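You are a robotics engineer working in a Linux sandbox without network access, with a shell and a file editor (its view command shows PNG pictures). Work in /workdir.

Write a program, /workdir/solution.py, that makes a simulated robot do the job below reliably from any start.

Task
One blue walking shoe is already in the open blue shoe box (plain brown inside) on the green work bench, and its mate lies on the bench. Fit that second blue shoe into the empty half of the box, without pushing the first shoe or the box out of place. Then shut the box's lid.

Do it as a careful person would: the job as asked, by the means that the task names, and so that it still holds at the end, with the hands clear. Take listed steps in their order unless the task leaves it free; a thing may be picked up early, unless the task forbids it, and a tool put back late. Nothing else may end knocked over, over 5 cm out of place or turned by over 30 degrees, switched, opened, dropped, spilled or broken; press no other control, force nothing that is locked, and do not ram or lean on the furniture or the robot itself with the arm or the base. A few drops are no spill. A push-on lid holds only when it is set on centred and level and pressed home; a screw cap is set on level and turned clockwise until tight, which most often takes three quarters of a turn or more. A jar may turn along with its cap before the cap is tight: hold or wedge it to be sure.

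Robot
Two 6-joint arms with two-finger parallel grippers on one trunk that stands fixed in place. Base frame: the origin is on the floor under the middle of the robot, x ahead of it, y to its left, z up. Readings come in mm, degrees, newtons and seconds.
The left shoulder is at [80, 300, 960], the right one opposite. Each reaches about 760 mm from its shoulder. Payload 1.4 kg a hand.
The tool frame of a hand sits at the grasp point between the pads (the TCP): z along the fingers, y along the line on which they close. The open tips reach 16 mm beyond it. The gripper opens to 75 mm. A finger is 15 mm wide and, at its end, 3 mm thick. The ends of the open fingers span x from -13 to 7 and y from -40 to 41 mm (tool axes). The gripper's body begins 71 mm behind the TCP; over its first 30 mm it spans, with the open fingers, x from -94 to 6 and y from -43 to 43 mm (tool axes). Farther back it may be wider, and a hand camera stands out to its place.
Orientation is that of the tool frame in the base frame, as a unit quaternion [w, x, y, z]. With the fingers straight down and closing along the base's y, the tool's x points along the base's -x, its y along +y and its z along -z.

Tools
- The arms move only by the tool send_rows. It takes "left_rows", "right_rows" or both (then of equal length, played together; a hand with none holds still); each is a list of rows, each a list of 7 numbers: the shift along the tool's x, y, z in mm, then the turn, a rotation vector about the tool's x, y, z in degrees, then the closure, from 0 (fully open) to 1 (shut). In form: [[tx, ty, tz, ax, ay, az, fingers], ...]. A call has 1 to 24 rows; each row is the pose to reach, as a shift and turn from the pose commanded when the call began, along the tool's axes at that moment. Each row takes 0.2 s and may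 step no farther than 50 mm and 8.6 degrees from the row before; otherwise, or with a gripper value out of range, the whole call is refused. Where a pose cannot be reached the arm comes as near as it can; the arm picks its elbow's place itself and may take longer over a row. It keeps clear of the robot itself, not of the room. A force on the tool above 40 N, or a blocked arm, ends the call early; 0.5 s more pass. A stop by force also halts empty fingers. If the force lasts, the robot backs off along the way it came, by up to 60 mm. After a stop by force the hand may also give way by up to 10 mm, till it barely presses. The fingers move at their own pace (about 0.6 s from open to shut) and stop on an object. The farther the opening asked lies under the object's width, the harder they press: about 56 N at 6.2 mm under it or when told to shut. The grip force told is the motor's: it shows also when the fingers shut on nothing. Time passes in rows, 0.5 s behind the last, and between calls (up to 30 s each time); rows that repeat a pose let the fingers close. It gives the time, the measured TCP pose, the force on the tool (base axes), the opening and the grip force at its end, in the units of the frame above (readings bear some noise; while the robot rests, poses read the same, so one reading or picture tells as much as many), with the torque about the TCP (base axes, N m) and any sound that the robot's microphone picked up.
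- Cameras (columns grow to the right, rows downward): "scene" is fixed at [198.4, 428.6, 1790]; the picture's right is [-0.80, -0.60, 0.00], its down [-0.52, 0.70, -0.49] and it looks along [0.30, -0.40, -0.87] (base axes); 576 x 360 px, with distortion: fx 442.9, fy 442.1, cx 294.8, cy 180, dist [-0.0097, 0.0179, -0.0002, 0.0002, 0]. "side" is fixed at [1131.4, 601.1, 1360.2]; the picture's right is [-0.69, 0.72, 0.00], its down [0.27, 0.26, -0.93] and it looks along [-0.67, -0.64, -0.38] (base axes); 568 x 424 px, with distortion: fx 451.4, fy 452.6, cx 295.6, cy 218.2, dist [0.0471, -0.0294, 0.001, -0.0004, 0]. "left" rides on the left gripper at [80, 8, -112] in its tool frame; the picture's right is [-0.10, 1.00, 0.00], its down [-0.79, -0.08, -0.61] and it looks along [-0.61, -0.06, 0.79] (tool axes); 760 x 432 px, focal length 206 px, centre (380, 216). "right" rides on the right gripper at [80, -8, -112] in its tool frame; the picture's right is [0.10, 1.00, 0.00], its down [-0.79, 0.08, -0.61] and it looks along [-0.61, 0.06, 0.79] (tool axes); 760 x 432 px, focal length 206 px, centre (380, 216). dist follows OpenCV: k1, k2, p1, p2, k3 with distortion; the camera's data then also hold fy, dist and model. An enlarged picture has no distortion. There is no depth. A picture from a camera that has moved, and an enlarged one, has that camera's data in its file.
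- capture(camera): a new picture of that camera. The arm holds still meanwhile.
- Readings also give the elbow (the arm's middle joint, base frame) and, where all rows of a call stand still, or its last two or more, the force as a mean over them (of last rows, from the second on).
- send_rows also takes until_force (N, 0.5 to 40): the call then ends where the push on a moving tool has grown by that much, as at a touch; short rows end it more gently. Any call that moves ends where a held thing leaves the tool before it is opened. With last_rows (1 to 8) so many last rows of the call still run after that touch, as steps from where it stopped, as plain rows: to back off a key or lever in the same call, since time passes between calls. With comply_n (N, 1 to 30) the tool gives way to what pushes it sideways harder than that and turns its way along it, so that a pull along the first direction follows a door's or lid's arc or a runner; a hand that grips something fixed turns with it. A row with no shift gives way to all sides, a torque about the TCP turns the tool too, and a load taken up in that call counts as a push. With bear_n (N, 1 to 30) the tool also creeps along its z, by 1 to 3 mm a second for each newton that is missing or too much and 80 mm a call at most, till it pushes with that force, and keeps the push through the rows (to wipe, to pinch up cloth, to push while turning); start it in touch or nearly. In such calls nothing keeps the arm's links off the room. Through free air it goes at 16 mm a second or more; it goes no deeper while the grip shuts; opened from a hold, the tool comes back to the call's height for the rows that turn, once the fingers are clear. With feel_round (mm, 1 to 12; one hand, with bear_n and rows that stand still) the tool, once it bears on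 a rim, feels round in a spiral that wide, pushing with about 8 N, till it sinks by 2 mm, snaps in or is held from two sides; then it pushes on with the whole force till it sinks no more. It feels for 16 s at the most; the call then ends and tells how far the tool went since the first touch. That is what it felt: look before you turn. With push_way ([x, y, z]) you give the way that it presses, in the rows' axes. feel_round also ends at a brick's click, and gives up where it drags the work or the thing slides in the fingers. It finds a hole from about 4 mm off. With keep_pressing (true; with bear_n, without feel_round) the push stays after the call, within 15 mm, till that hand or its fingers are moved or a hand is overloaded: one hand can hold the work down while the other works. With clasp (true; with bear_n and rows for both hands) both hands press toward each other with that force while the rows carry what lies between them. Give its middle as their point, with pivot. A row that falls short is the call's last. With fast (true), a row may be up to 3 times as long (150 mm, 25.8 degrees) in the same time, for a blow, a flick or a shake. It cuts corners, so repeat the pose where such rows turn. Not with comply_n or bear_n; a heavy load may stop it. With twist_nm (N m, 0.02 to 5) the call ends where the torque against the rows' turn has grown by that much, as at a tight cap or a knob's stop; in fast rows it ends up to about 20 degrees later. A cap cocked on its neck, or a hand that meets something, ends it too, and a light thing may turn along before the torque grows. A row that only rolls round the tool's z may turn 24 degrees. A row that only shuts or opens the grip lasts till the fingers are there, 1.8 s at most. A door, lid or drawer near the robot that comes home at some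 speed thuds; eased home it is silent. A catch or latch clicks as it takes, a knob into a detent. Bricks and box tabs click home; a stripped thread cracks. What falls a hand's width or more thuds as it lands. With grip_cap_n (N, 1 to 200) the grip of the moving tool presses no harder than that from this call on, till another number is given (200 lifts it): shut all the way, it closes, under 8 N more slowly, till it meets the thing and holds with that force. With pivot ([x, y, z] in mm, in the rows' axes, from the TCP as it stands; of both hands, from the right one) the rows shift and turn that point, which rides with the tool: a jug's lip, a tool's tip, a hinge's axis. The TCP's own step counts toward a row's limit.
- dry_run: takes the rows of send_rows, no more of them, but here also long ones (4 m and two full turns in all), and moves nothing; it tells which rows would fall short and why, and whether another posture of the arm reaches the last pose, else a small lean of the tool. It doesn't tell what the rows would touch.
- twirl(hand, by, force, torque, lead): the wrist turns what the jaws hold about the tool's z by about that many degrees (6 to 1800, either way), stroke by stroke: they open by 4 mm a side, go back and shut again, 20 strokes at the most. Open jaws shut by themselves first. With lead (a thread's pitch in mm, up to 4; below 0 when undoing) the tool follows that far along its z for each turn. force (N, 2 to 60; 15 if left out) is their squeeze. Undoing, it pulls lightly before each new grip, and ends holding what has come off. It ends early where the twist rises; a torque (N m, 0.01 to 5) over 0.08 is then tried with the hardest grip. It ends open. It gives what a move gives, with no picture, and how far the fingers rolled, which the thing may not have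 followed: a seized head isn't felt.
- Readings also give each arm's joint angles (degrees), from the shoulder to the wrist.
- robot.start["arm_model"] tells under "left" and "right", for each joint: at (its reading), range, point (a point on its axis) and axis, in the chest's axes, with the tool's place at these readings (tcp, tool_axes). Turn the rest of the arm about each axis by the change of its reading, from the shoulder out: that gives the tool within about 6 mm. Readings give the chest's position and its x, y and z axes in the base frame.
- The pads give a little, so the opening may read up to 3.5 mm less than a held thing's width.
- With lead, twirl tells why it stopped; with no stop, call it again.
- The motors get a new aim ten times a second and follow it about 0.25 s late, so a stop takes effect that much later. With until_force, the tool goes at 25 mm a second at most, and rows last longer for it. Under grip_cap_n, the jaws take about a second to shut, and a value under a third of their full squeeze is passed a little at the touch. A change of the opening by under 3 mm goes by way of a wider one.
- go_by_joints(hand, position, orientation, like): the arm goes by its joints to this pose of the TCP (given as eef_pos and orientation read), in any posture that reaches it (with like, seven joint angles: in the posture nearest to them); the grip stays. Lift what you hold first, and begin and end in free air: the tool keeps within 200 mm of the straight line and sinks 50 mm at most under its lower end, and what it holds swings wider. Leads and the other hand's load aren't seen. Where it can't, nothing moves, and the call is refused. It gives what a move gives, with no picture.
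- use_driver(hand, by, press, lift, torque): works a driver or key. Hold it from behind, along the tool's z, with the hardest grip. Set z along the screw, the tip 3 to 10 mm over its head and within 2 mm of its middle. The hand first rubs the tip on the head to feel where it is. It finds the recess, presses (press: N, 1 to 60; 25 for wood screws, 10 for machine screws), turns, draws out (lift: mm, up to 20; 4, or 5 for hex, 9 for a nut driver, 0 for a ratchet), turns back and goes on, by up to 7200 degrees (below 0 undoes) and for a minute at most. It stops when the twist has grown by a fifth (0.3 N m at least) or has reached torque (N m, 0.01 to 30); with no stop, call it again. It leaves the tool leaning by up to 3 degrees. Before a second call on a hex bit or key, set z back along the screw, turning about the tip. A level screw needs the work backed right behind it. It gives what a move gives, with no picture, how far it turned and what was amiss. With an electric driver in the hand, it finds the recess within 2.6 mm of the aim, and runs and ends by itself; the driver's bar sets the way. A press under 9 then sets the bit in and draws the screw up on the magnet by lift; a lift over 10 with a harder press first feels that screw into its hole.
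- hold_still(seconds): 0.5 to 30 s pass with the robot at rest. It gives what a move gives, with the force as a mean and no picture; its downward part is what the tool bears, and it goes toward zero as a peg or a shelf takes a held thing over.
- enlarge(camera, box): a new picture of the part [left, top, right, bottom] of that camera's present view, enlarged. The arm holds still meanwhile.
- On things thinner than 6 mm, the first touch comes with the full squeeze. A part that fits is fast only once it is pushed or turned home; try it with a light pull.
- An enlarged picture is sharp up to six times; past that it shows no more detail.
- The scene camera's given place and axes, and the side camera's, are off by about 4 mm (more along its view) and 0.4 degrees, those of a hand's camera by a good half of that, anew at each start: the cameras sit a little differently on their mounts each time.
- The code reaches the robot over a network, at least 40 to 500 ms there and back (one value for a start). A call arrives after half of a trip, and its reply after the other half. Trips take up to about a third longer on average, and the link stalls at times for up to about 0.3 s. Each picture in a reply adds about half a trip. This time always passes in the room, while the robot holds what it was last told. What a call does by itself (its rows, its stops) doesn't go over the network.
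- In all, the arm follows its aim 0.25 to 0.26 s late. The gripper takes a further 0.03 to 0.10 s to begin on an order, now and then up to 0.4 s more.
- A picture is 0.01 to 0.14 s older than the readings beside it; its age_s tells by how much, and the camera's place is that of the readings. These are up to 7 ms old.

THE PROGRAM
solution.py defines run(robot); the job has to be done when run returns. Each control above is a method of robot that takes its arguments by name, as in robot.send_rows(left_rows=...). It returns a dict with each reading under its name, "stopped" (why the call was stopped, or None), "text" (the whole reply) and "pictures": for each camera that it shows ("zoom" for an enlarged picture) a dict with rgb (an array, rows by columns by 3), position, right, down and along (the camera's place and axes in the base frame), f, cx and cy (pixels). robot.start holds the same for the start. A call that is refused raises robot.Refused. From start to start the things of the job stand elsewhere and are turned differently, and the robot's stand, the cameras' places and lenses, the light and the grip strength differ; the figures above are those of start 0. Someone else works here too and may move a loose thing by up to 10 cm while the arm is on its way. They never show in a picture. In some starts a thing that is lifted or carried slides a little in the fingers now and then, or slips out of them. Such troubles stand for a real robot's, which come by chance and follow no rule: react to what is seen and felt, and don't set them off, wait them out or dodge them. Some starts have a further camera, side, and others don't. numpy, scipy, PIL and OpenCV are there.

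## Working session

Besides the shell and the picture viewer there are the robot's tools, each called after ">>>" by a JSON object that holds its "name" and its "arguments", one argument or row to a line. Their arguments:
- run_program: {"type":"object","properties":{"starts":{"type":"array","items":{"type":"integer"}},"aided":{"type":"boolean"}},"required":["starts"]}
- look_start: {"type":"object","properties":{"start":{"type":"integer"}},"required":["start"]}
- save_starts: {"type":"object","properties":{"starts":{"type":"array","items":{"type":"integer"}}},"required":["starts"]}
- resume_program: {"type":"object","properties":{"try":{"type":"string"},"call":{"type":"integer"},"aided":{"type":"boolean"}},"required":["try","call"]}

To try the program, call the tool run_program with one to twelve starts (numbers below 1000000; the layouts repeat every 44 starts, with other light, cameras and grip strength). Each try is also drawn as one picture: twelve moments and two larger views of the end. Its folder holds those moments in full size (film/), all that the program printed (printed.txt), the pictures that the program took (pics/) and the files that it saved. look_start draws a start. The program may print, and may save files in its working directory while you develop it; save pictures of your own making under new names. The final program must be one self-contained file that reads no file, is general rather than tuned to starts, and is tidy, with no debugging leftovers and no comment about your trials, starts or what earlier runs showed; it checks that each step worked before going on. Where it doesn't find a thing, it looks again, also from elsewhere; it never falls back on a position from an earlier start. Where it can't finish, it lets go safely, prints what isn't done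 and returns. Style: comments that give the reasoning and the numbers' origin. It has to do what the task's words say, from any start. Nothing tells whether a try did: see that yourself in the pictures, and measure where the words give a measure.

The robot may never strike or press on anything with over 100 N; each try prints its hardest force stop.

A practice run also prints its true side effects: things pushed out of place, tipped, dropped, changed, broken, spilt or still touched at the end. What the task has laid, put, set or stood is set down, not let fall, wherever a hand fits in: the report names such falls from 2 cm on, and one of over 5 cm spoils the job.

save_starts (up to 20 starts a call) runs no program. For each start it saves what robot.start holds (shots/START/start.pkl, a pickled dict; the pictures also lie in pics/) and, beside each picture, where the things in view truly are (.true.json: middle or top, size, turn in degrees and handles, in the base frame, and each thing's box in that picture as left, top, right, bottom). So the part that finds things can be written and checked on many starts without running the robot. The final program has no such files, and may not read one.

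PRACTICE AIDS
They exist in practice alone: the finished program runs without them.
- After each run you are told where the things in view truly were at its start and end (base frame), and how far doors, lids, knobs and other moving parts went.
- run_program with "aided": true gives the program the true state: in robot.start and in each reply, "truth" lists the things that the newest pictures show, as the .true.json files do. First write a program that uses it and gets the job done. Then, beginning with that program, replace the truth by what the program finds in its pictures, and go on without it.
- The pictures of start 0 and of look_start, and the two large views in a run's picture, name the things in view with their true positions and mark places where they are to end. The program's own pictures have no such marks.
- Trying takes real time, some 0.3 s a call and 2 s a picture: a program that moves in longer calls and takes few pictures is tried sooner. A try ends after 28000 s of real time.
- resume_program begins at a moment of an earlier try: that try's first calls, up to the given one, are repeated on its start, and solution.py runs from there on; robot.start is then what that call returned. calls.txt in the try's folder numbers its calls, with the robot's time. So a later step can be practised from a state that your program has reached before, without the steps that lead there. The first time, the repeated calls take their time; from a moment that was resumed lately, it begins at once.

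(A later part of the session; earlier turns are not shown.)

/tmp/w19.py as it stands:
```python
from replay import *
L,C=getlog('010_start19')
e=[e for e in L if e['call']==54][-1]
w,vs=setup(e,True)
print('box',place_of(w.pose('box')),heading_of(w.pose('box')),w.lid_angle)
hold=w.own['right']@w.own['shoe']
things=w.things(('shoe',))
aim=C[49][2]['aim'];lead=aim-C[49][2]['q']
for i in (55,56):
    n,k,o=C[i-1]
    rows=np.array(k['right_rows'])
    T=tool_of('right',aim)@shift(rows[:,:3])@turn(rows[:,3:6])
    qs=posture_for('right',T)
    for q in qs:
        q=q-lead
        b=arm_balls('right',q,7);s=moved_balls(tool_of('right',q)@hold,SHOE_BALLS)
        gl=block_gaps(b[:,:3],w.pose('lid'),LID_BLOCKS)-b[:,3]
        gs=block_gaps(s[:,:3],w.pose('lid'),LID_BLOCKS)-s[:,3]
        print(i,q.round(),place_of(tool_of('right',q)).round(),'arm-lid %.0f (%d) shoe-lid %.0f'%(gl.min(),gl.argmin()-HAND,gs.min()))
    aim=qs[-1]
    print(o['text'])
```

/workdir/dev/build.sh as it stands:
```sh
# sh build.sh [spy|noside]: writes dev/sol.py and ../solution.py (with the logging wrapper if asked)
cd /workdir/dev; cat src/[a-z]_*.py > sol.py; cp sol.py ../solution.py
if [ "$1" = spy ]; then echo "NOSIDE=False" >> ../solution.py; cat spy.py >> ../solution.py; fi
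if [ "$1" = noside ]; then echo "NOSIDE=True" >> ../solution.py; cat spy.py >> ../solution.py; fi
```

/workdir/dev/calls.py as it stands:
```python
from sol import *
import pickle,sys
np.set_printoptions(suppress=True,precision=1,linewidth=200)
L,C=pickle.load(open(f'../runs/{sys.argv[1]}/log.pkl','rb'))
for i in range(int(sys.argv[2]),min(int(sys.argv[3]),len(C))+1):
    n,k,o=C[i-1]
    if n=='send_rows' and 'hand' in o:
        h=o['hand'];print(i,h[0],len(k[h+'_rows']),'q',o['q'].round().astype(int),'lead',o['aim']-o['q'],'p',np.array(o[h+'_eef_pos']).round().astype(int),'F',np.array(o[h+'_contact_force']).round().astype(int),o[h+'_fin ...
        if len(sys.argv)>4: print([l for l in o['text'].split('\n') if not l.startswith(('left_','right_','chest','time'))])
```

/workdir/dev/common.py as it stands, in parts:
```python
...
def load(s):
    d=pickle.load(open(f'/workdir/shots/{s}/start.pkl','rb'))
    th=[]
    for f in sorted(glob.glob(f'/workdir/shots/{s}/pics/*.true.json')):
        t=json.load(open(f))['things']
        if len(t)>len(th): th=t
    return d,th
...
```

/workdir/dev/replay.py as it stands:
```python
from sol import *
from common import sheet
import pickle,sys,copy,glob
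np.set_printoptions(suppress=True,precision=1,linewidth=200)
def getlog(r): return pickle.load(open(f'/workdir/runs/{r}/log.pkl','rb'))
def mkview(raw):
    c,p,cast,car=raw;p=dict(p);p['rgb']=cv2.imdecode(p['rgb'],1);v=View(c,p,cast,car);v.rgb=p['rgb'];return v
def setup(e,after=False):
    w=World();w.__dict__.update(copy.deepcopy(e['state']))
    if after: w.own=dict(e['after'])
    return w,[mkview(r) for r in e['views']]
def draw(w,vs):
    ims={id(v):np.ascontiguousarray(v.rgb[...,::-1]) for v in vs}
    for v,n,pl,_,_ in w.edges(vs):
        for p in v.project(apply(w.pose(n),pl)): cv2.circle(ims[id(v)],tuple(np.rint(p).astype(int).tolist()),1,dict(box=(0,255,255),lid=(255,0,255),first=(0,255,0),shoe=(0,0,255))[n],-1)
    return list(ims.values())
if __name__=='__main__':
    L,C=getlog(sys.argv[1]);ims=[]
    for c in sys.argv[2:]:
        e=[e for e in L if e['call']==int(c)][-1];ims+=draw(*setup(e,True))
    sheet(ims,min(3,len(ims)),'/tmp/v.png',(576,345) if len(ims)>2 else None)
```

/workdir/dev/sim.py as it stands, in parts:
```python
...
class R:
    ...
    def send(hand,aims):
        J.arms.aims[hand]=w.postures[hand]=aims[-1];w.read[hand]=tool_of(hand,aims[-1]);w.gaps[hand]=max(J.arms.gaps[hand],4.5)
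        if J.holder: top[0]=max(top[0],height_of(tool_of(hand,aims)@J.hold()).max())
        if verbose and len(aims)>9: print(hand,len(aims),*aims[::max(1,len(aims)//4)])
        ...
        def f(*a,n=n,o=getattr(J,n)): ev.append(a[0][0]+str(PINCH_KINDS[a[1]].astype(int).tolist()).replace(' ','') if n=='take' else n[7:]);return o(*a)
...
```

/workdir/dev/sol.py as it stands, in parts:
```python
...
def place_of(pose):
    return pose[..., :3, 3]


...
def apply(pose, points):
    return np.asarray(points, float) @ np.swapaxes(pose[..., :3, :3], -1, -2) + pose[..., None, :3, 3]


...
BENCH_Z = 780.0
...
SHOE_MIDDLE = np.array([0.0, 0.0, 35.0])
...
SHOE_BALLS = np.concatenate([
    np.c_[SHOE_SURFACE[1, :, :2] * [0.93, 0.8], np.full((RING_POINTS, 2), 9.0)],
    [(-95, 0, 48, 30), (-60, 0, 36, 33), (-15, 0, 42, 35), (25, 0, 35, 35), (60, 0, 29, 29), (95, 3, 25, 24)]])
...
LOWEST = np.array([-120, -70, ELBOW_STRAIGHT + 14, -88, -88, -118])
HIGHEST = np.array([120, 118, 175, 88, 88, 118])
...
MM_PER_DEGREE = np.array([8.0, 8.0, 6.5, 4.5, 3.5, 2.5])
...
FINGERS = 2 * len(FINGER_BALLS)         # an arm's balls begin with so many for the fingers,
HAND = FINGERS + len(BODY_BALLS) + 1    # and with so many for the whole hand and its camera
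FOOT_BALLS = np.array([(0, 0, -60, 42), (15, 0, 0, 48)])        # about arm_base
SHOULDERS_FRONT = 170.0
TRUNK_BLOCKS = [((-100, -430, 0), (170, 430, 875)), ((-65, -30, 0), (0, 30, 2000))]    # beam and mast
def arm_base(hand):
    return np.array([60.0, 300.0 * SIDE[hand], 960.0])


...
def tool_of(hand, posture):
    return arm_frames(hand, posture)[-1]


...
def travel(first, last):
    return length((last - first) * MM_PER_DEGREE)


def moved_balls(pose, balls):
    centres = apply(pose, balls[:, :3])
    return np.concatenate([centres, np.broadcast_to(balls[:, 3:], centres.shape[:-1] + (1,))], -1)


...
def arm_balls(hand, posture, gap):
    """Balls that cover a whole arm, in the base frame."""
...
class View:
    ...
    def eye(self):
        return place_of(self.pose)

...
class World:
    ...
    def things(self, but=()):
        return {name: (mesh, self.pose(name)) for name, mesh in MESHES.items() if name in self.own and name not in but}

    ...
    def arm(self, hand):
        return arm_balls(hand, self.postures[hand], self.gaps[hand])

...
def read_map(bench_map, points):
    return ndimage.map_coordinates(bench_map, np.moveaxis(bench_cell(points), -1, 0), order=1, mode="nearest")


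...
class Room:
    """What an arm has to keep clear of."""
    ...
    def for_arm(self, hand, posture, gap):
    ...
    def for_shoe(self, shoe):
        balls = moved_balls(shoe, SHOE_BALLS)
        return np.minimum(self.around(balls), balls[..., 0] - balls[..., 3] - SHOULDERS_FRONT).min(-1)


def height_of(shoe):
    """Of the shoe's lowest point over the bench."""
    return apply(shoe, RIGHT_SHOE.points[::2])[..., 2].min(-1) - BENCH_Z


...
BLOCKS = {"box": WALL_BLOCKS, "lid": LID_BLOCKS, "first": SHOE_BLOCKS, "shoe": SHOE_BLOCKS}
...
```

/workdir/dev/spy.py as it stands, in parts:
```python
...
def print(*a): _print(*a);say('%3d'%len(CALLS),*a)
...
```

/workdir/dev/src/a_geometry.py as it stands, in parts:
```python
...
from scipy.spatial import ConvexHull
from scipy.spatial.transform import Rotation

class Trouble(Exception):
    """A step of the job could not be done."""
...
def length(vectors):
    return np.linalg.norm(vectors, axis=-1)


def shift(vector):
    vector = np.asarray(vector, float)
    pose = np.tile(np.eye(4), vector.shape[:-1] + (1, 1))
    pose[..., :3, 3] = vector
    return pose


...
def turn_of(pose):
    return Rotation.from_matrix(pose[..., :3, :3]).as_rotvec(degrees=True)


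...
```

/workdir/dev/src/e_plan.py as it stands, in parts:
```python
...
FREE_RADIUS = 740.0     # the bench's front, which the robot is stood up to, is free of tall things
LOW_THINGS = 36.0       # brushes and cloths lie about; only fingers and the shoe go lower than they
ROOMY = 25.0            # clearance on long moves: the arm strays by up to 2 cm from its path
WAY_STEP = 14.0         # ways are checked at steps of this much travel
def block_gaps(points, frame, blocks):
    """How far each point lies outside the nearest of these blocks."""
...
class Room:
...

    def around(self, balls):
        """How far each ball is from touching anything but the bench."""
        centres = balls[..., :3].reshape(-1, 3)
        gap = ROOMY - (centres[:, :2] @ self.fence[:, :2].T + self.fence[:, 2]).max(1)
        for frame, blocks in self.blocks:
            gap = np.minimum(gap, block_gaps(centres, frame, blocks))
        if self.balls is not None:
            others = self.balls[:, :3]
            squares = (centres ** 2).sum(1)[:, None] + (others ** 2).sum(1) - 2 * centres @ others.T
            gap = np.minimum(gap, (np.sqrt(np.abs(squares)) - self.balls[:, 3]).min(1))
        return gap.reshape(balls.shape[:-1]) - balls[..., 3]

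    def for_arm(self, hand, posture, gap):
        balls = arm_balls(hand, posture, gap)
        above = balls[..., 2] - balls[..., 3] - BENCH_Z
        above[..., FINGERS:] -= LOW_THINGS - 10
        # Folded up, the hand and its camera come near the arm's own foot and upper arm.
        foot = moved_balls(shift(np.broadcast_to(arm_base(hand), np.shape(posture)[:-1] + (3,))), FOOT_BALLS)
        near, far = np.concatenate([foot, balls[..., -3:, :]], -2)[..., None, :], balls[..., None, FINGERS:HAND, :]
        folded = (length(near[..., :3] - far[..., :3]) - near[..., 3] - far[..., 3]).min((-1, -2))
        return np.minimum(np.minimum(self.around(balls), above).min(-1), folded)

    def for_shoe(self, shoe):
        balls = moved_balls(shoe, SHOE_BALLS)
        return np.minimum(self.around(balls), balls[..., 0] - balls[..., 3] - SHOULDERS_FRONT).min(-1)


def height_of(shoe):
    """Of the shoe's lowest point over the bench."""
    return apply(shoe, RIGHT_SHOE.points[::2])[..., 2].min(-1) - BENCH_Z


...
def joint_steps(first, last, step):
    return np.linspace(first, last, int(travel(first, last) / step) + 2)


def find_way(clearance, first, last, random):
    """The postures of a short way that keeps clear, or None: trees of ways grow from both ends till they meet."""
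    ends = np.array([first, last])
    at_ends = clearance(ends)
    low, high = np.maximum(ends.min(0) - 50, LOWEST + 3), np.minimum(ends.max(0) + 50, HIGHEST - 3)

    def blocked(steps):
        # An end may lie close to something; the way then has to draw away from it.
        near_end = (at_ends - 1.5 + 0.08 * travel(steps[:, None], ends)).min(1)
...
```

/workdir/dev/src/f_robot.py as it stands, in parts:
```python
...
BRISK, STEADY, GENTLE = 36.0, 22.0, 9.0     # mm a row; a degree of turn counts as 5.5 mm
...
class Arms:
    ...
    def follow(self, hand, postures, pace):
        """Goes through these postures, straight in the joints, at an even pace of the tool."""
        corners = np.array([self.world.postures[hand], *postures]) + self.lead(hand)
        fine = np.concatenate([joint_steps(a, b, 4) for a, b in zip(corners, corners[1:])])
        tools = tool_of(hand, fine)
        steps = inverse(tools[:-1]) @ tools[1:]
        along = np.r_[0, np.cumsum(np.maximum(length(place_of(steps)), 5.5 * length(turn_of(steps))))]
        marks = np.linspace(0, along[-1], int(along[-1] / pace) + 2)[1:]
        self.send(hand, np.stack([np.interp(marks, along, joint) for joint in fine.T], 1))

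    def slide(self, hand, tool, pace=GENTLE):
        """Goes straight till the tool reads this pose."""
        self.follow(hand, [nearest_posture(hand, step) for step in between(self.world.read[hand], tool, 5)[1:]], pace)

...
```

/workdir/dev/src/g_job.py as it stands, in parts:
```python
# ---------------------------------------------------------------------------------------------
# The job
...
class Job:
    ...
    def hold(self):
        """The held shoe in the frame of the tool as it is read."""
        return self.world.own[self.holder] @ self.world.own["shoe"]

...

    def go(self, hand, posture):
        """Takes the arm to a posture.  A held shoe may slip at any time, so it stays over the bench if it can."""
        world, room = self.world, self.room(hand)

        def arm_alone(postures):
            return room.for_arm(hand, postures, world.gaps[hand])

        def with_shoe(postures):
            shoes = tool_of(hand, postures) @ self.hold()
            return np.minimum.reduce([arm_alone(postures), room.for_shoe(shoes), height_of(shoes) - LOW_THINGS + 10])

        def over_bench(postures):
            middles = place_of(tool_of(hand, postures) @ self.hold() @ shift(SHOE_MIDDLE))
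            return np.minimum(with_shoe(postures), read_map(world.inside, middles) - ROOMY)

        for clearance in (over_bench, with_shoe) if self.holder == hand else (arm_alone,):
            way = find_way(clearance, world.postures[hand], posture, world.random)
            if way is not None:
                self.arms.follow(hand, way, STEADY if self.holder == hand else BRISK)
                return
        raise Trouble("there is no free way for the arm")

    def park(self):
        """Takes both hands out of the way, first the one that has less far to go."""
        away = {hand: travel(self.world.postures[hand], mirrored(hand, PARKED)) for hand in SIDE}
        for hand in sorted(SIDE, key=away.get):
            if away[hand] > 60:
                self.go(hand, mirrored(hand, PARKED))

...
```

View /tmp/v.png

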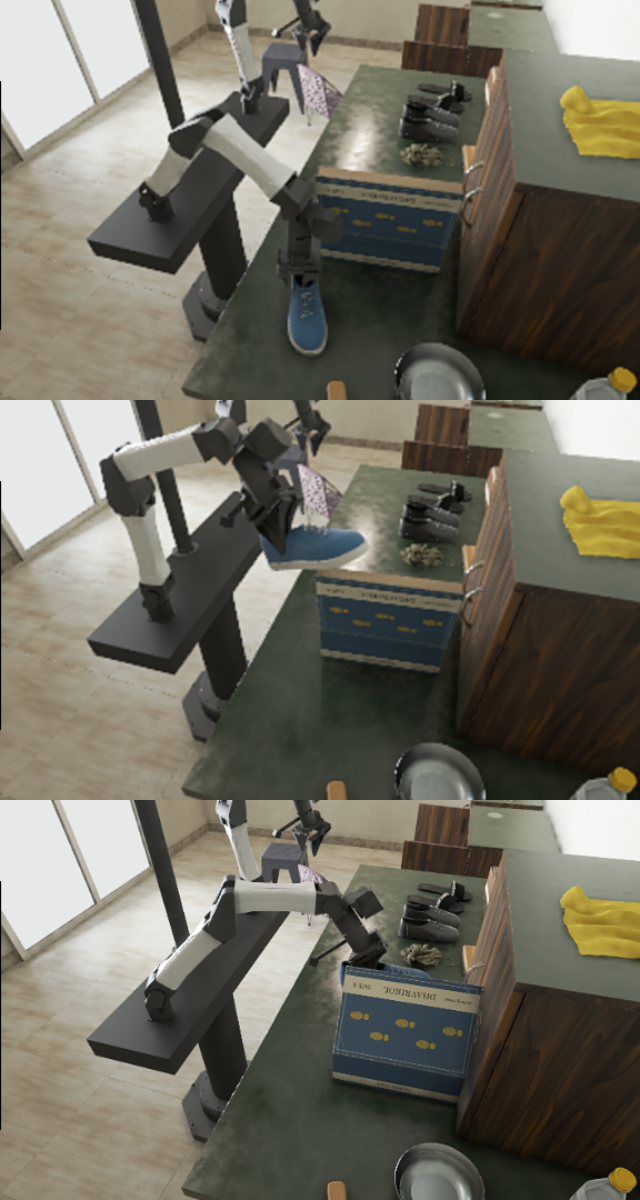

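```bash
cd /workdir/dev; export OMP_NUM_THREADS=1 OPENBLAS_NUM_THREADS=1; cp /tmp/w19.py x3.py; python x3.py
```

```text
box [ 651.1 -139.   780. ] -175.54522363424897 101.16352082771641
55 [ -6.  31.  82.  57. -26.  58.] [ 475. -385.  905.] arm-lid 8 (0) shoe-lid 34
55 [ -5.  29.  82.  57. -27.  54.] [ 476. -381.  921.] arm-lid -1 (0) shoe-lid 28
55 [ -4.  27.  82.  58. -27.  51.] [ 476. -377.  938.] arm-lid -2 (0) shoe-lid 23
55 [ -3.  25.  81.  58. -28.  48.] [ 476. -373.  955.] arm-lid 6 (0) shoe-lid 19
55 [ -2.  23.  81.  58. -29.  44.] [ 475. -370.  972.] arm-lid 20 (0) shoe-lid 17
55 [ -1.  21.  80.  58. -29.  41.] [ 474. -366.  989.] arm-lid 21 (-14) shoe-lid 15
55 [ -0.  19.  80.  59. -30.  37.] [ 473. -363. 1007.] arm-lid 16 (-16) shoe-lid 13
55 [  1.  17.  79.  59. -30.  34.] [ 470. -359. 1025.] arm-lid 13 (-16) shoe-lid 12
55 [  2.  14.  78.  59. -31.  30.] [ 468. -356. 1044.] arm-lid 19 (-16) shoe-lid 10
55 [  3.  12.  78.  60. -32.  26.] [ 464. -352. 1064.] arm-lid 33 (-33) shoe-lid 8
55 [  4.  10.  77.  60. -32.  23.] [ 460. -348. 1084.] arm-lid 43 (-41) shoe-lid 3
55 [  5.   8.  76.  60. -33.  19.] [ 454. -345. 1105.] arm-lid 53 (-51) shoe-lid -0
55 [  6.   5.  75.  60. -33.  16.] [ 447. -342. 1125.] arm-lid 62 (-55) shoe-lid 1
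55 [  7.   3.  75.  60. -34.  12.] [ 442. -339. 1145.] arm-lid 73 (-55) shoe-lid 14
55 [  8.   2.  74.  59. -34.   8.] [ 441. -335. 1160.] arm-lid 80 (-53) shoe-lid 26
55 [ 10.   3.  72.  58. -33.   8.] [ 451. -318. 1168.] arm-lid 74 (-53) shoe-lid 29
time_s: 95.9
left_eef_pos: [215.1, 523.7, 1041.6]
left_orientation: [0.191, -0.449, 0.867, 0.1]
left_contact_force: [0.7, 0.2, 0.3]
left_moment: [0.01, 0.0, -0.05]
left_finger_gap: 74.9
left_grip_force: 0.0
left_joint angles: [-55.3, -11.9, 0.0, 102.0, 65.0, 89.8, -0.6]
left_elbow: [40.1, 271.9, 1217.8]
right_eef_pos: [440.8, -321.3, 1173.1]
right_orientation: [0.416, 0.108, 0.881, -0.197]
right_contact_force: [1.8, 1.2, -0.2]
right_moment: [-0.06, 0.2, -0.1]
right_finger_gap: 7.4
right_grip_force: 51.3
right_joint angles: [9.7, 1.7, 0.0, 71.1, 60.7, 123.2, 9.1]
right_elbow: [87.0, -295.0, 1223.9]
right joints allow a turn about the tool's z of: [110.0, -130.0]
chest position: [0.1, -0.1, 959.9]
chest axes: [[1.0, 0.0, 0.0], [0.0, 1.0, 0.0], [0.0, 0.0, 1.0]]
56 [ 11.   5.  70.  57. -32.   8.] [ 465. -301. 1169.] arm-lid 64 (-53) shoe-lid 31
56 [ 13.   7.  68.  56. -31.   8.] [ 480. -287. 1164.] arm-lid 51 (-53) shoe-lid 20
56 [ 13.  10.  67.  55. -30.   8.] [ 494. -276. 1153.] arm-lid 37 (-53) shoe-lid 5
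56 [ 14.  13.  65.  54. -29.   8.] [ 508. -263. 1141.] arm-lid 28 (-52) shoe-lid 5
56 [ 15.  16.  64.  53. -28.   8.] [ 521. -251. 1128.] arm-lid 22 (-52) shoe-lid 8
56 [ 16.  19.  63.  52. -27.   8.] [ 533. -238. 1115.] arm-lid 27 (-52) shoe-lid 9
56 [ 17.  22.  62.  51. -27.   8.] [ 544. -226. 1102.] arm-lid 37 (-52) shoe-lid 17
56 [ 18.  25.  60.  51. -26.   8.] [ 554. -213. 1087.] arm-lid 50 (-50) shoe-lid 30
56 [ 19.  28.  59.  50. -25.   8.] [ 563. -200. 1073.] arm-lid 56 (-15) shoe-lid 48
56 [ 19.  31.  58.  49. -24.   8.] [ 572. -187. 1057.] arm-lid 62 (-15) shoe-lid 69
56 [ 20.  33.  57.  48. -24.   8.] [ 580. -174. 1042.] arm-lid 71 (-15) shoe-lid 84
56 [ 21.  36.  55.  47. -23.   8.] [ 587. -162. 1026.] arm-lid 83 (-15) shoe-lid 95
56 [ 22.  39.  54.  46. -22.   7.] [ 593. -149. 1009.] arm-lid 96 (-17) shoe-lid 105
56 [ 23.  42.  53.  45. -22.   7.] [ 598. -136.  992.] arm-lid 110 (-17) shoe-lid 116
56 [ 23.  44.  52.  45. -21.   7.] [ 602. -124.  975.] arm-lid 122 (-15) shoe-lid 126
time_s: 99.5
left_eef_pos: [215.1, 523.6, 1041.6]
left_orientation: [0.191, -0.449, 0.867, 0.1]
left_contact_force: [0.9, 1.0, 0.4]
left_moment: [0.04, 0.03, -0.03]
left_finger_gap: 74.9
left_grip_force: 0.0
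left_joint angles: [-55.3, -11.9, 0.0, 102.0, 65.0, 89.8, -0.6]
left_elbow: [40.1, 271.9, 1217.8]
right_eef_pos: [593.3, -126.9, 973.8]
right_orientation: [0.35, -0.073, 0.93, -0.087]
right_contact_force: [-4.6, -0.8, -4.8]
right_moment: [-0.18, 0.18, 0.01]
right_finger_gap: 6.6
right_grip_force: 50.6
right_joint angles: [23.7, 43.8, 0.0, 52.5, 46.4, 111.7, 7.4]
right_elbow: [245.1, -218.0, 1151.0]
right joints allow a turn about the tool's z of: [110.0, -130.0]
chest position: [0.1, -0.1, 959.9]
chest axes: [[1.0, 0.0, 0.0], [0.0, 1.0, 0.0], [0.0, 0.0, 1.0]]
```

```bash
cd /workdir/dev; export OMP_NUM_THREADS=1 OPENBLAS_NUM_THREADS=1; cat sim.py common.py t_find.py; python - <<'E'
import pickle
print([s for s in range(32) if 'side' not in pickle.load(open(f'/workdir/shots/{s}/start.pkl','rb'))['pictures']])
E
cat >> x3.py <<'E'
print('----')
blocks=[(pose,BLOCKS[n]) for n,(_,pose) in things.items()]
outline=np.concatenate([np.zeros((1,3))]+[apply(p,m.points) for m,p in things.values()])
room=Room([(np.eye(4),TRUNK_BLOCKS)]+blocks,outline,w.arm('left'))
for q in (w.postures['right'],qs[-1]-lead):
    s=tool_of('right',q)@hold
    print(room.for_arm('right',q,7),room.for_shoe(s),height_of(s)-26, place_of(s))
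E
python x3.py | sed -n '/----/,$p'
```

```text
"""Kinematic dry test of the whole job with perfect vision."""
import sol
from sol import *
from common import *
from t_find import mkworld
import sys,time
np.set_printoptions(suppress=True,precision=0,linewidth=200)
class R:
    class Refused(Exception): pass
def sim(d,b,l,g,edge,verbose=False):
    r=R();r.start=d;J=Job(r);w=J.world;w.own['box']=on_bench(*b);w.lid_angle=l;w.own['first']=shift([3,53,4]);w.own['shoe']=on_bench(*g);ev=[];top=[0]
    def send(hand,aims):
        J.arms.aims[hand]=w.postures[hand]=aims[-1];w.read[hand]=tool_of(hand,aims[-1]);w.gaps[hand]=max(J.arms.gaps[hand],4.5)
        if J.holder: top[0]=max(top[0],height_of(tool_of(hand,aims)@J.hold()).max())
        if verbose and len(aims)>9: print(hand,len(aims),*aims[::max(1,len(aims)//4)])
    J.arms.send=send;J.arms.rest=lambda *a:None
    J.look=lambda *a,**k:{('scene',n):np.ones(50) for n in MESHES}
    J.eyes.whole=lambda c:[None];J.eyes.close_ups=lambda *a:[None]
    P=grid(*BENCH_CELLS,[0]);w.map_bench=lambda v:0;w.inside=np.minimum((P-edge[0])@edge[1]-15,P[:,1]+600).reshape(len(BENCH_CELLS[0]),-1);w.bare=1.*(w.inside>0)
    w.find_lid=lambda *a:ev.append('lid') or J.look()
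    for n in('take','put_on_bench','put_in_box'):
        def f(*a,n=n,o=getattr(J,n)): ev.append(a[0][0]+str(PINCH_KINDS[a[1]].astype(int).tolist()).replace(' ','') if n=='take' else n[7:]);return o(*a)
        setattr(J,n,f)
    sol.print=lambda s:ev.append('!'+s[18:]);sol.ROUNDS=5;t=time.time()
    try: J.persist(J.box_the_shoe);J.persist(J.shut_the_lid);ev.append('OK')
    except Trouble as e: ev.append('FAIL '+str(e))
    return ' '.join(ev)+' top %.0f %.0fs'%(top[0],time.time()-t)
def edge_of(s,b,g):
    dr=([t for f in glob.glob(f'/workdir/shots/{s}/pics/*.true.json') for t in json.load(open(f))['things'] if 'drawer' in t['name']]+[dict(handles=[[min(b[0]-200,g[0]-110),0,0]],axis=[-1,0,0])])[0]
    return np.array(dr['handles'][0]),-np.array(dr['axis'])
if __name__=='__main__':
  for s in (list(map(int,sys.argv[1:])) or starts()):
    d,th=load(s); b,l,g=parse(th);print(s,sim(d,b,l,g,edge_of(s,b,g),len(sys.argv)==2),flush=True)
import pickle, json, glob, os, numpy as np, cv2
def load(s):
    d=pickle.load(open(f'/workdir/shots/{s}/start.pkl','rb'))
    th=[]
    for f in sorted(glob.glob(f'/workdir/shots/{s}/pics/*.true.json')):
        t=json.load(open(f))['things']
        if len(t)>len(th): th=t
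    return d,th
def parse(th):
    """box (x,y,yaw), lid angle, loose shoe (x,y,yaw)"""
    lid=[t for t in th if t['name'].endswith('box lid')]
    b=[t for t in th if t['name']=='blue shoe box']
    if b: c=b[0].get('centre',b[0].get('top')); box=np.array([c[0],c[1],b[0]['yaw']])
    else:
        a=-np.array(lid[0]['axis']); box=np.array([lid[0]['pivot'][0]+111*a[1],lid[0]['pivot'][1]-111*a[0],np.degrees(np.arctan2(a[1],a[0]))])
    sh=[t for t in th if t['name']=='walking shoe']
    sh.sort(key=lambda t:np.hypot(t['centre'][0]-box[0],t['centre'][1]-box[1]))
    return box,(lid[0]['now'] if lid else 150.),np.array(sh[-1]['centre'][:2]+[sh[-1]['yaw']])
def starts():
    return sorted(int(s) for s in os.listdir('/workdir/shots'))
def sheet(ims,n,path,size=None):
    if size: ims=[cv2.resize(i,size,interpolation=cv2.INTER_AREA) for i in ims]
    H=max(i.shape[0] for i in ims); W=max(i.shape[1] for i in ims)
    o=np.zeros((H*((len(ims)+n-1)//n),W*n,3),np.uint8)
    for k,i in enumerate(ims): o[k//n*H:k//n*H+i.shape[0],k%n*W:k%n*W+i.shape[1]]=i
    cv2.imwrite(path,o)
from sol import *
from common import *
import time,sys
np.set_printoptions(suppress=True,precision=1,linewidth=200)
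def mkworld(d):
    w=World()
    for h in SIDE:
        j=d[h+'_joint angles'];g=SIDE[h];w.postures[h]=np.array([-g*j[0],j[1],j[3],j[4],g*(j[5]-90),-g*j[6]]);w.gaps[h]=d[h+'_finger_gap']
        q=d[h+'_orientation'];T=shift(d[h+'_eef_pos']);T[:3,:3]=Rotation.from_quat(q,scalar_first=True).as_matrix();w.read[h]=T
    return w
def err(T,g): return np.array([*(T[:2,3]-g[:2]),(heading_of(T)-g[2]+180)%360-180])
if __name__=='__main__':
  c=sys.argv[1]
  for s in (list(map(int,sys.argv[2:])) or starts()):
    d,th=load(s); b,l,g=parse(th); w=mkworld(d);p=d['pictures'][c]; w.read[c]=shift(p['position'])
    v=View(c,p,colour_cast(p),w.read[c]);t=time.time()
    f=w.find_box([v]);t1=time.time();f2=w.find_shoe([v])
    print(s,'box',err(w.pose('box'),b),'%.0f'%(w.lid_angle-l),'%.2f'%agreement(f,('box','lid')),'shoe',err(w.pose('shoe'),g) if 'shoe' in w.own else None,'%.2f'%agreement(f2,('shoe',)),flush=True)
  print(t1-t,time.time()-t1)
[]
----
20.202214907300934 -20.765235806028954 32.900111333919654 [ 521.3 -423.9  845.4]
105.37819429628235 43.39957357776444 104.8316776301092 [657.8 -87.4 943.4]
```

```bash
cd /workdir/dev; export OMP_NUM_THREADS=1 OPENBLAS_NUM_THREADS=1; cp -r src /tmp/src_010; python - <<'E'
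import re
p='src/e_plan.py';s=open(p).read()
a=s.index("    def around(self, balls):");b=s.index("def height_of(shoe):")
s=s[:a]+'''    def around(self, balls):
        """A list of how far a set of balls is from touching each thing but the bench."""
        centres = balls[..., :3].reshape(-1, 3)
        gaps = [ROOMY - (centres[:, :2] @ self.fence[:, :2].T + self.fence[:, 2]).max(1)]
        gaps += [block_gaps(centres, frame, blocks) for frame, blocks in self.blocks]
        if self.balls is not None:
            gaps.append((cdist(centres, self.balls[:, :3]) - self.balls[:, 3]).min(1))
        return [(gap.reshape(balls.shape[:-1]) - balls[..., 3]).min(-1) for gap in gaps]

    def around_arm(self, hand, posture, gap):
        balls = arm_balls(hand, posture, gap)
        heights = balls[..., 2] - balls[..., 3] - BENCH_Z
        heights[..., FINGERS:] -= LOW_THINGS
        # Folded up, the hand and its camera come near the arm's own foot and upper arm.
        foot = moved_balls(shift(np.broadcast_to(arm_base(hand), np.shape(posture)[:-1] + (3,))), FOOT_BALLS)
        near, far = np.concatenate([foot, balls[..., -3:, :]], -2)[..., None, :], balls[..., None, FINGERS:HAND, :]
        folded = (length(near[..., :3] - far[..., :3]) - near[..., 3] - far[..., 3]).min((-1, -2))
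        return self.around(balls) + [heights.min(-1), folded]

    def around_shoe(self, shoe):
        balls = moved_balls(shoe, SHOE_BALLS)
        return self.around(balls) + [(balls[..., 0] - balls[..., 3]).min(-1) - SHOULDERS_FRONT]

    def for_arm(self, hand, posture, gap):
        return np.min(self.around_arm(hand, posture, gap), 0)

    def for_shoe(self, shoe):
        return np.min(self.around_shoe(shoe), 0)


'''+s[b:]
s=s.replace('LOW_THINGS = 36.0       # brushes and cloths lie about; only fingers and the shoe go lower than they','LOW_THINGS = 26.0       # brushes and cloths lie about; only fingers and the shoe go lower than they')
a=s.index("def find_way(clearance");b=s.index("# ------",a)
s=s[:a]+'''def spaced(way, steps, spacing):
    """Postures at an even spacing along a way, given the length of each of its steps."""
    along = np.r_[0, np.cumsum(steps)]
    marks = np.linspace(0, along[-1], int(along[-1] / spacing) + 2)
    return np.stack([np.interp(marks, along, joint) for joint in way.T], 1)


class WayFinder:
    """Finds a way between two postures.  `gaps` gives, for some postures, a row of clearances for each obstacle."""

    def __init__(self, gaps, first, last, random):
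        self.gaps, self.random = gaps, random
        self.ends = np.array([first, last])
        self.at_ends = gaps(self.ends)
        self.low = np.maximum(self.ends.min(0) - 50, LOWEST + 3)
        self.high = np.minimum(self.ends.max(0) + 50, HIGHEST - 3)

    def find(self):
        for margin in (1.4 * ROOMY, 0.9 * ROOMY, 0.5 * ROOMY):
            way = self.any_way(margin)
            if way is not None:
                return self.eased(self.shortened(way, margin), margin)
        raise Trouble("there is no free way for the arm")

    def blocked(self, postures, margin):
        # An end may lie close to an obstacle; the way then has to draw away from that one.
        near_end = (self.at_ends[:, None] - 1.5 + 0.08 * travel(postures[:, None], self.ends)).min(-1)
        return (self.gaps(postures) < np.minimum(margin, near_end)).any(0)

    def any_way(self, margin):
        """The straight way, or else where trees of ways that grow from both ends meet."""
        def grow(tree, target):
            way = tree[travel(np.array([way[-1] for way in tree]), target).argmin()]
            steps = joint_steps(way[-1], target, WAY_STEP)
            free = np.argmax(np.r_[self.blocked(steps, margin), True])
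            tree.append(np.concatenate([way, steps[1:free if free == len(steps) else free * 3 // 4]]))
            return tree[-1][-1]

        trees = [[self.ends[:1]], [self.ends[1:]]]
        if np.allclose(grow(trees[0], self.ends[1]), self.ends[1]):
            return trees[0][-1]
        for count in range(700):
            one, other = trees[count % 2], trees[1 - count % 2]
            target = self.random.uniform(self.low, self.high)
            # Every other target lies close to the tree, so that it finds its way out of a tight corner.
            if count % 4 > 1:
                target = one[self.random.integers(len(one))][-1] + self.random.normal(0, 60, 6) / MM_PER_DEGREE
            reached = grow(one, target.clip(self.low, self.high))
            if np.allclose(grow(other, reached), reached):
                return np.concatenate([trees[0][-1], trees[1][-1][::-1]])
        return None

    def shortened(self, way, margin):
        """Straightens pieces of a way at random, in some of the joints at a time."""
        for _ in range(250):
            start, end = np.sort(self.random.integers(-3, len(way) + 3, 2).clip(0, len(way) - 1))
            piece = way[start:end + 1]
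            straight = np.where(self.random.random(6) < 0.6, np.linspace(piece[0], piece[-1], len(piece)), piece)
            if not np.allclose(straight, piece) and not self.blocked(straight, margin).any():
                piece[:] = straight
        return way

    def eased(self, way, margin):
        """Lets a way settle like a rubber band that all obstacles within twice the roomy distance repel."""
        probes = np.concatenate([np.zeros((1, 6)), np.diag(1 / MM_PER_DEGREE)])
        best = np.inf, way
        for _ in range(40):
            way = spaced(way, travel(way[:-1], way[1:]), WAY_STEP)
            strain = 1 + ((np.maximum(2 * ROOMY - self.gaps(way[:, None] + probes), 0) / 15) ** 3).sum(0)
            cost = strain[:, 0].mean() * travel(way[:-1], way[1:]).sum()
            if cost < best[0] and not self.blocked(way, margin).any():
                best = cost, way.copy()
            # The smoothing below pulls a bend in by a quarter of the step squared over its radius.
            push = WAY_STEP ** 2 / 4 * np.log(strain[1:-1, :1] / strain[1:-1, 1:]) / MM_PER_DEGREE
            way[1:-1] = (way[1:-1] + push).clip(np.minimum(self.low, way[1:-1]), np.maximum(self.high, way[1:-1]))
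            way[1:-1] = (way[:-2] + 2 * way[1:-1] + way[2:]) / 4
        return best[1]


'''+s[b:]
open(p,'w').write(s)
p='src/a_geometry.py';s=open(p).read()
s=s.replace("from scipy.spatial.transform","from scipy.spatial.distance import cdist\nfrom scipy.spatial.transform")
open(p,'w').write(s)
p='src/f_robot.py';s=open(p).read()
a=s.index("        along = np.r_[0, np.cumsum(np.maximum");b=s.index("    def slide(")
s=s[:a]+'''        self.send(hand, spaced(fine, np.maximum(length(place_of(steps)), 5.5 * length(turn_of(steps))), pace)[1:])

'''+s[b:]
open(p,'w').write(s)
p='src/g_job.py';s=open(p).read()
a=s.index("    def go(self");b=s.index("    def park(")
s=s[:a]+'''    def go(self, hand, posture):
        """Takes the arm to a posture, well clear of everything."""
        world, room, loaded = self.world, self.room(hand), self.holder == hand

        def gaps(postures):
            rows = room.around_arm(hand, postures, world.gaps[hand])
            if loaded:
                shoes = tool_of(hand, postures) @ self.hold()
                heights, inside = height_of(shoes), read_map(world.inside, place_of(shoes @ shift(SHOE_MIDDLE)))
                # The shoe may slip at any time, so it is best carried over the bench and low.  These two
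                # wishes count a tenth: only the widest margin keeps it 50 mm inside and under 250 mm.
                rows += room.around_shoe(shoes) + [heights - LOW_THINGS, 30 + inside / 10, 60 - heights / 10]
            return np.array(rows)

        way = WayFinder(gaps, world.postures[hand], posture, world.random).find()
        self.arms.follow(hand, way, STEADY if loaded else BRISK)

'''+s[b:]
open(p,'w').write(s)
# sim: log ways
p='sim.py';s=open(p).read()
s=s.replace("    sol.print=lambda","""    def eased(f,way,m):
        o=EASED(f,way,m);fine=spaced(o,travel(o[:-1],o[1:]),5);G=f.gaps(fine);n=len(G)
        if J.holder: G=G[:-2]
        E=f.at_ends[:len(G)];far=travel(fine[:,None],f.ends).min(1)>90
        G=G[1:];k=(n-3)//2+1
        if J.holder: G=np.delete(G,k-1,0)
        if m<30 or (far.any() and G[:,far].min()<22): ev.append('{m%d %s%.0f@%d}'%(m,'L' if J.holder else '',G[:,far].min(initial=99),G[:,far].min(1,initial=99).argmin()))
        return o
    WayFinder.eased=eased
    sol.print=lambda""").replace("class R:","EASED=WayFinder.eased\nclass R:")
open(p,'w').write(s)
E
sh build.sh spy; (python sim.py $(seq 0 15) > /tmp/a.txt &  python sim.py $(seq 16 31) > /tmp/b.txt; wait); cat /tmp/a.txt /tmp/b.txt
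```

```text
0 lid r[1,180,25,-58,22] bench l[-1,0,45,-72,7] box {m22 L36@2} lid OK top 367 33s
1 r[-1,180,43,-58,7] box lid OK top 147 12s
2 r[1,180,15,-38,7] bench r[-1,0,45,-72,7] box {m22 L43@9} lid OK top 278 35s
3 r[1,0,45,-72,7] box lid OK top 156 15s
4 lid r[1,180,15,-38,7] box {m22 L39@9} lid OK top 360 24s
5 r[1,180,15,-38,7] box lid OK top 155 14s
6 {m12 8@2} r[-1,0,45,-72,7] bench l[-1,0,35,-72,7] box lid OK top 236 34s
7 r[1,0,25,-72,7] box lid OK top 155 12s
8 r[1,0,35,-72,7] box lid OK top 155 12s
9 r[1,0,15,-72,7] box lid OK top 155 13s
10 r[1,0,25,-72,7] box lid OK top 155 11s
11 r[1,0,15,-72,7] box lid OK top 155 12s
12 r[1,0,35,-72,7] box lid OK top 155 12s
13 r[1,180,43,-58,7] box {m22 34@2} lid OK top 156 14s
14 r[1,0,25,-72,7] box lid OK top 154 11s
15 r[-1,180,43,-58,7] box lid OK top 158 10s
16 r[-1,180,43,-38,22] box lid OK top 154 14s
17 lid r[1,180,15,-58,7] bench l[1,180,43,-38,7] box {m22 L39@9} lid OK top 333 45s
18 r[1,0,15,-72,7] box lid OK top 155 14s
19 lid r[-1,0,25,-52,7] box {m12 L36@2} lid OK top 335 26s
20 lid r[1,180,35,-38,7] box {m22 L35@9} lid OK top 359 25s
21 r[1,0,25,-52,7] bench l[1,0,35,-72,7] box lid OK top 155 19s
22 r[-1,180,43,-38,7] box lid OK top 159 14s
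23 r[1,180,35,-58,7] box {m22 L40@9} lid OK top 274 18s
24 r[-1,180,43,-38,7] box lid OK top 155 11s
25 r[-1,180,43,-58,7] box lid OK top 157 11s
26 r[-1,0,45,-72,7] box lid OK top 198 13s
27 r[-1,0,45,-72,7] box {m22 L44@9} lid OK top 280 18s
28 lid r[1,180,43,-58,7] bench l[-1,0,45,-72,7] box {m22 L39@9} lid OK top 330 27s
29 r[1,180,43,-38,7] box lid OK top 188 12s
30 r[-1,180,43,-38,7] bench l[-1,0,45,-72,7] box {m22 L42@8} lid OK top 224 38s
31 r[1,0,35,-72,7] box lid OK top 155 10s
```

```bash
cd /workdir/dev; export OMP_NUM_THREADS=1 OPENBLAS_NUM_THREADS=1; cat t_route.py; python sim.py 6 | head; grep -n "leaves\|slid\|slip" ../runs/00[89]_start0/dbg.txt ../runs/010_start0/dbg.txt; cat holds.py; python calls.py 008_start0 1 400 | grep -v "74\.\|75\.\|38\.\|37\." | tail -8
```

```text
from sol import *
from common import *
import time,sys
np.set_printoptions(suppress=True,precision=0,linewidth=200)
for s in (list(map(int,sys.argv[1:])) or starts()):
  for la in (150,100):
    d,th=load(s); b,l,g=parse(th); box=on_bench(*b); first=box@shift([3,53,4]); shoe=on_bench(*g); lid=lid_frame(box,la)
    room=Room([(np.eye(4),TRUNK_BLOCKS),(box,WALL_BLOCKS),(lid,LID_BLOCKS),(first,SHOE_BLOCKS)],np.r_[apply(box,BOX.points),apply(lid,LID.points)])
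    dr=[t for f in glob.glob(f'/workdir/shots/{s}/pics/*.true.json') for t in json.load(open(f))['things'] if 'drawer' in t['name']]+[dict(handles=[[min(b[0]-200,g[0]-110),0,0]],axis=[-1,0,0])];dr=dr[0];e=np.array(dr['handles'][0]);ax=-np.array(dr['axis'])
    spots=on_bench(*grid(np.arange(280,720,35),np.arange(-480,481,40),np.arange(0,360,20)).T)
    ok=(((apply(spots,SHOE_BALLS[:,:3])-e)@ax).min(1)>15)&(room.for_shoe(spots)>25)&(room.for_shoe(shift(58*Z)@spots)>25)
    t=time.time();r=best_route(room,shoe,box@shift([0,-49,4])@about(Z,[0,180]),spots[ok])
    print(s,la,e[0],ok.sum(),'%.2f'%r.cost,r.hand,r.hand and PINCH_KINDS[r.pinch],None if r.stop is None else (r.stop[:2,3],round(heading_of(r.stop))),'%.0fs'%(time.time()-t),flush=True)
right 16 [ -0. -51. 162.  25.  -1. -21.] [ -9. -45. 150.  22.  -0. -24.] [-23. -34. 136.  37.  -1. -12.] [-40. -22. 118.  53.  -0.  -4.]
left 20 [  1. -53. 164.  31.   3.  21.] [ 11. -58. 158.  44.  19.  46.] [ 28. -44. 142.  54.  15.  32.] [ 43. -26. 120.  60.   6.  14.]
right 20 [-49.  -8. 100.  62.  -2.   1.] [-23.   9.  89.  51.  -8.   5.] [ -2.  22.  81.  42. -14.   9.] [ 17.  35.  73.  34. -19.  12.]
right 21 [ 36.  41.  73.  26. -30.  25.] [ 18.  31.  81.  35. -24.  20.] [ -3.  19.  87.  43. -17.  14.] [-26.   5.  94.  53.  -9.   8.] [-55. -12. 102.  65.   0.   0.]
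left 22 [49. -9. 99. 63.  1. -2.] [ 21.   2.  88.  56.   6. -13.] [ -3.  12.  78.  50.  10. -22.] [-23.  21.  69.  45.  13. -31.] [-36.  39.  64.  41.  15. -34.]
left 29 [-35.  47.  59.  42.  12. -34.] [-28.  36.  49.  54.  -8. -19.] [-13.  33.  52.  63. -18.  11.] [  5.  36.  58.  64. -27.  44.] [ 24.  40.  60.  64. -38.  76.]
left 19 [ 22.  49.  50.  74. -36.  75.] [ 26.  35.  63.  71. -27.  56.] [ 34.  21.  75.  69. -19.  40.] [ 43.   9.  85.  67. -12.  24.] [51. -5. 96. 66. -4.  8.]
left 37 [ 51. -11. 103.  58.   1.   0.] [ 13.  -1. 109.  -0.   5.   3.] [-21.   7. 115. -54.   9.   6.] [-50.  12. 129. -66.  38.  15.] [-65.  11. 151. -57.  65.  47.]
left 47 [-56.  15. 146. -60.  57.  51.] [-46.   4. 135. -39.  52.  52.] [-34.   9. 118. -27.  49.  53.] [-23.  23. 102. -26.  46.  54.] [-22.  25.  97. -24.  47.  53.]
left 19 [-20.  20.  99. -18.  46.  51.] [ -3.  13. 100.   1.  35.  39.] [ 15.   6. 100.  20.  25.  27.] [ 32.  -2. 101.  40.  14.  15.] [ 48.  -9. 102.  57.   4.   5.]
../runs/009_start0/dbg.txt:16: 71 Looking again, as the shoe slipped out of the fingers.
"""For each carry: distance TCP-to-true-shoe-centre per call, gaps, fitted holds; at each release: where it truly ended."""
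from replay import *
for r in sorted(sum((glob.glob(f'../runs/{a}*/log.pkl') for a in sys.argv[1:]),[])):
    L,C=pickle.load(open(r,'rb'));fits={e['call']:e for e in L};o='';last=None
    for i,(n,k,c) in enumerate(C,1):
        if i in fits and fits[i]['state']['carrier'].get('shoe'): o+=' [z%.0f]'%inverse(fits[i]['after']['shoe'])[2,3]
        if 'hand' not in c: continue
        h=c['held']
        if h:
            g=c[h+'_finger_gap']
            if last is None: o+=' |%d@%.0fs'%(i,c['time_s'])
            if last is None or abs(g-last)>.25: o+=' g%.1f'%g
            last=g
        elif last is not None: last=None;o+=' @%.0fs'%c['time_s']
    print(r[8:-8],o)
```

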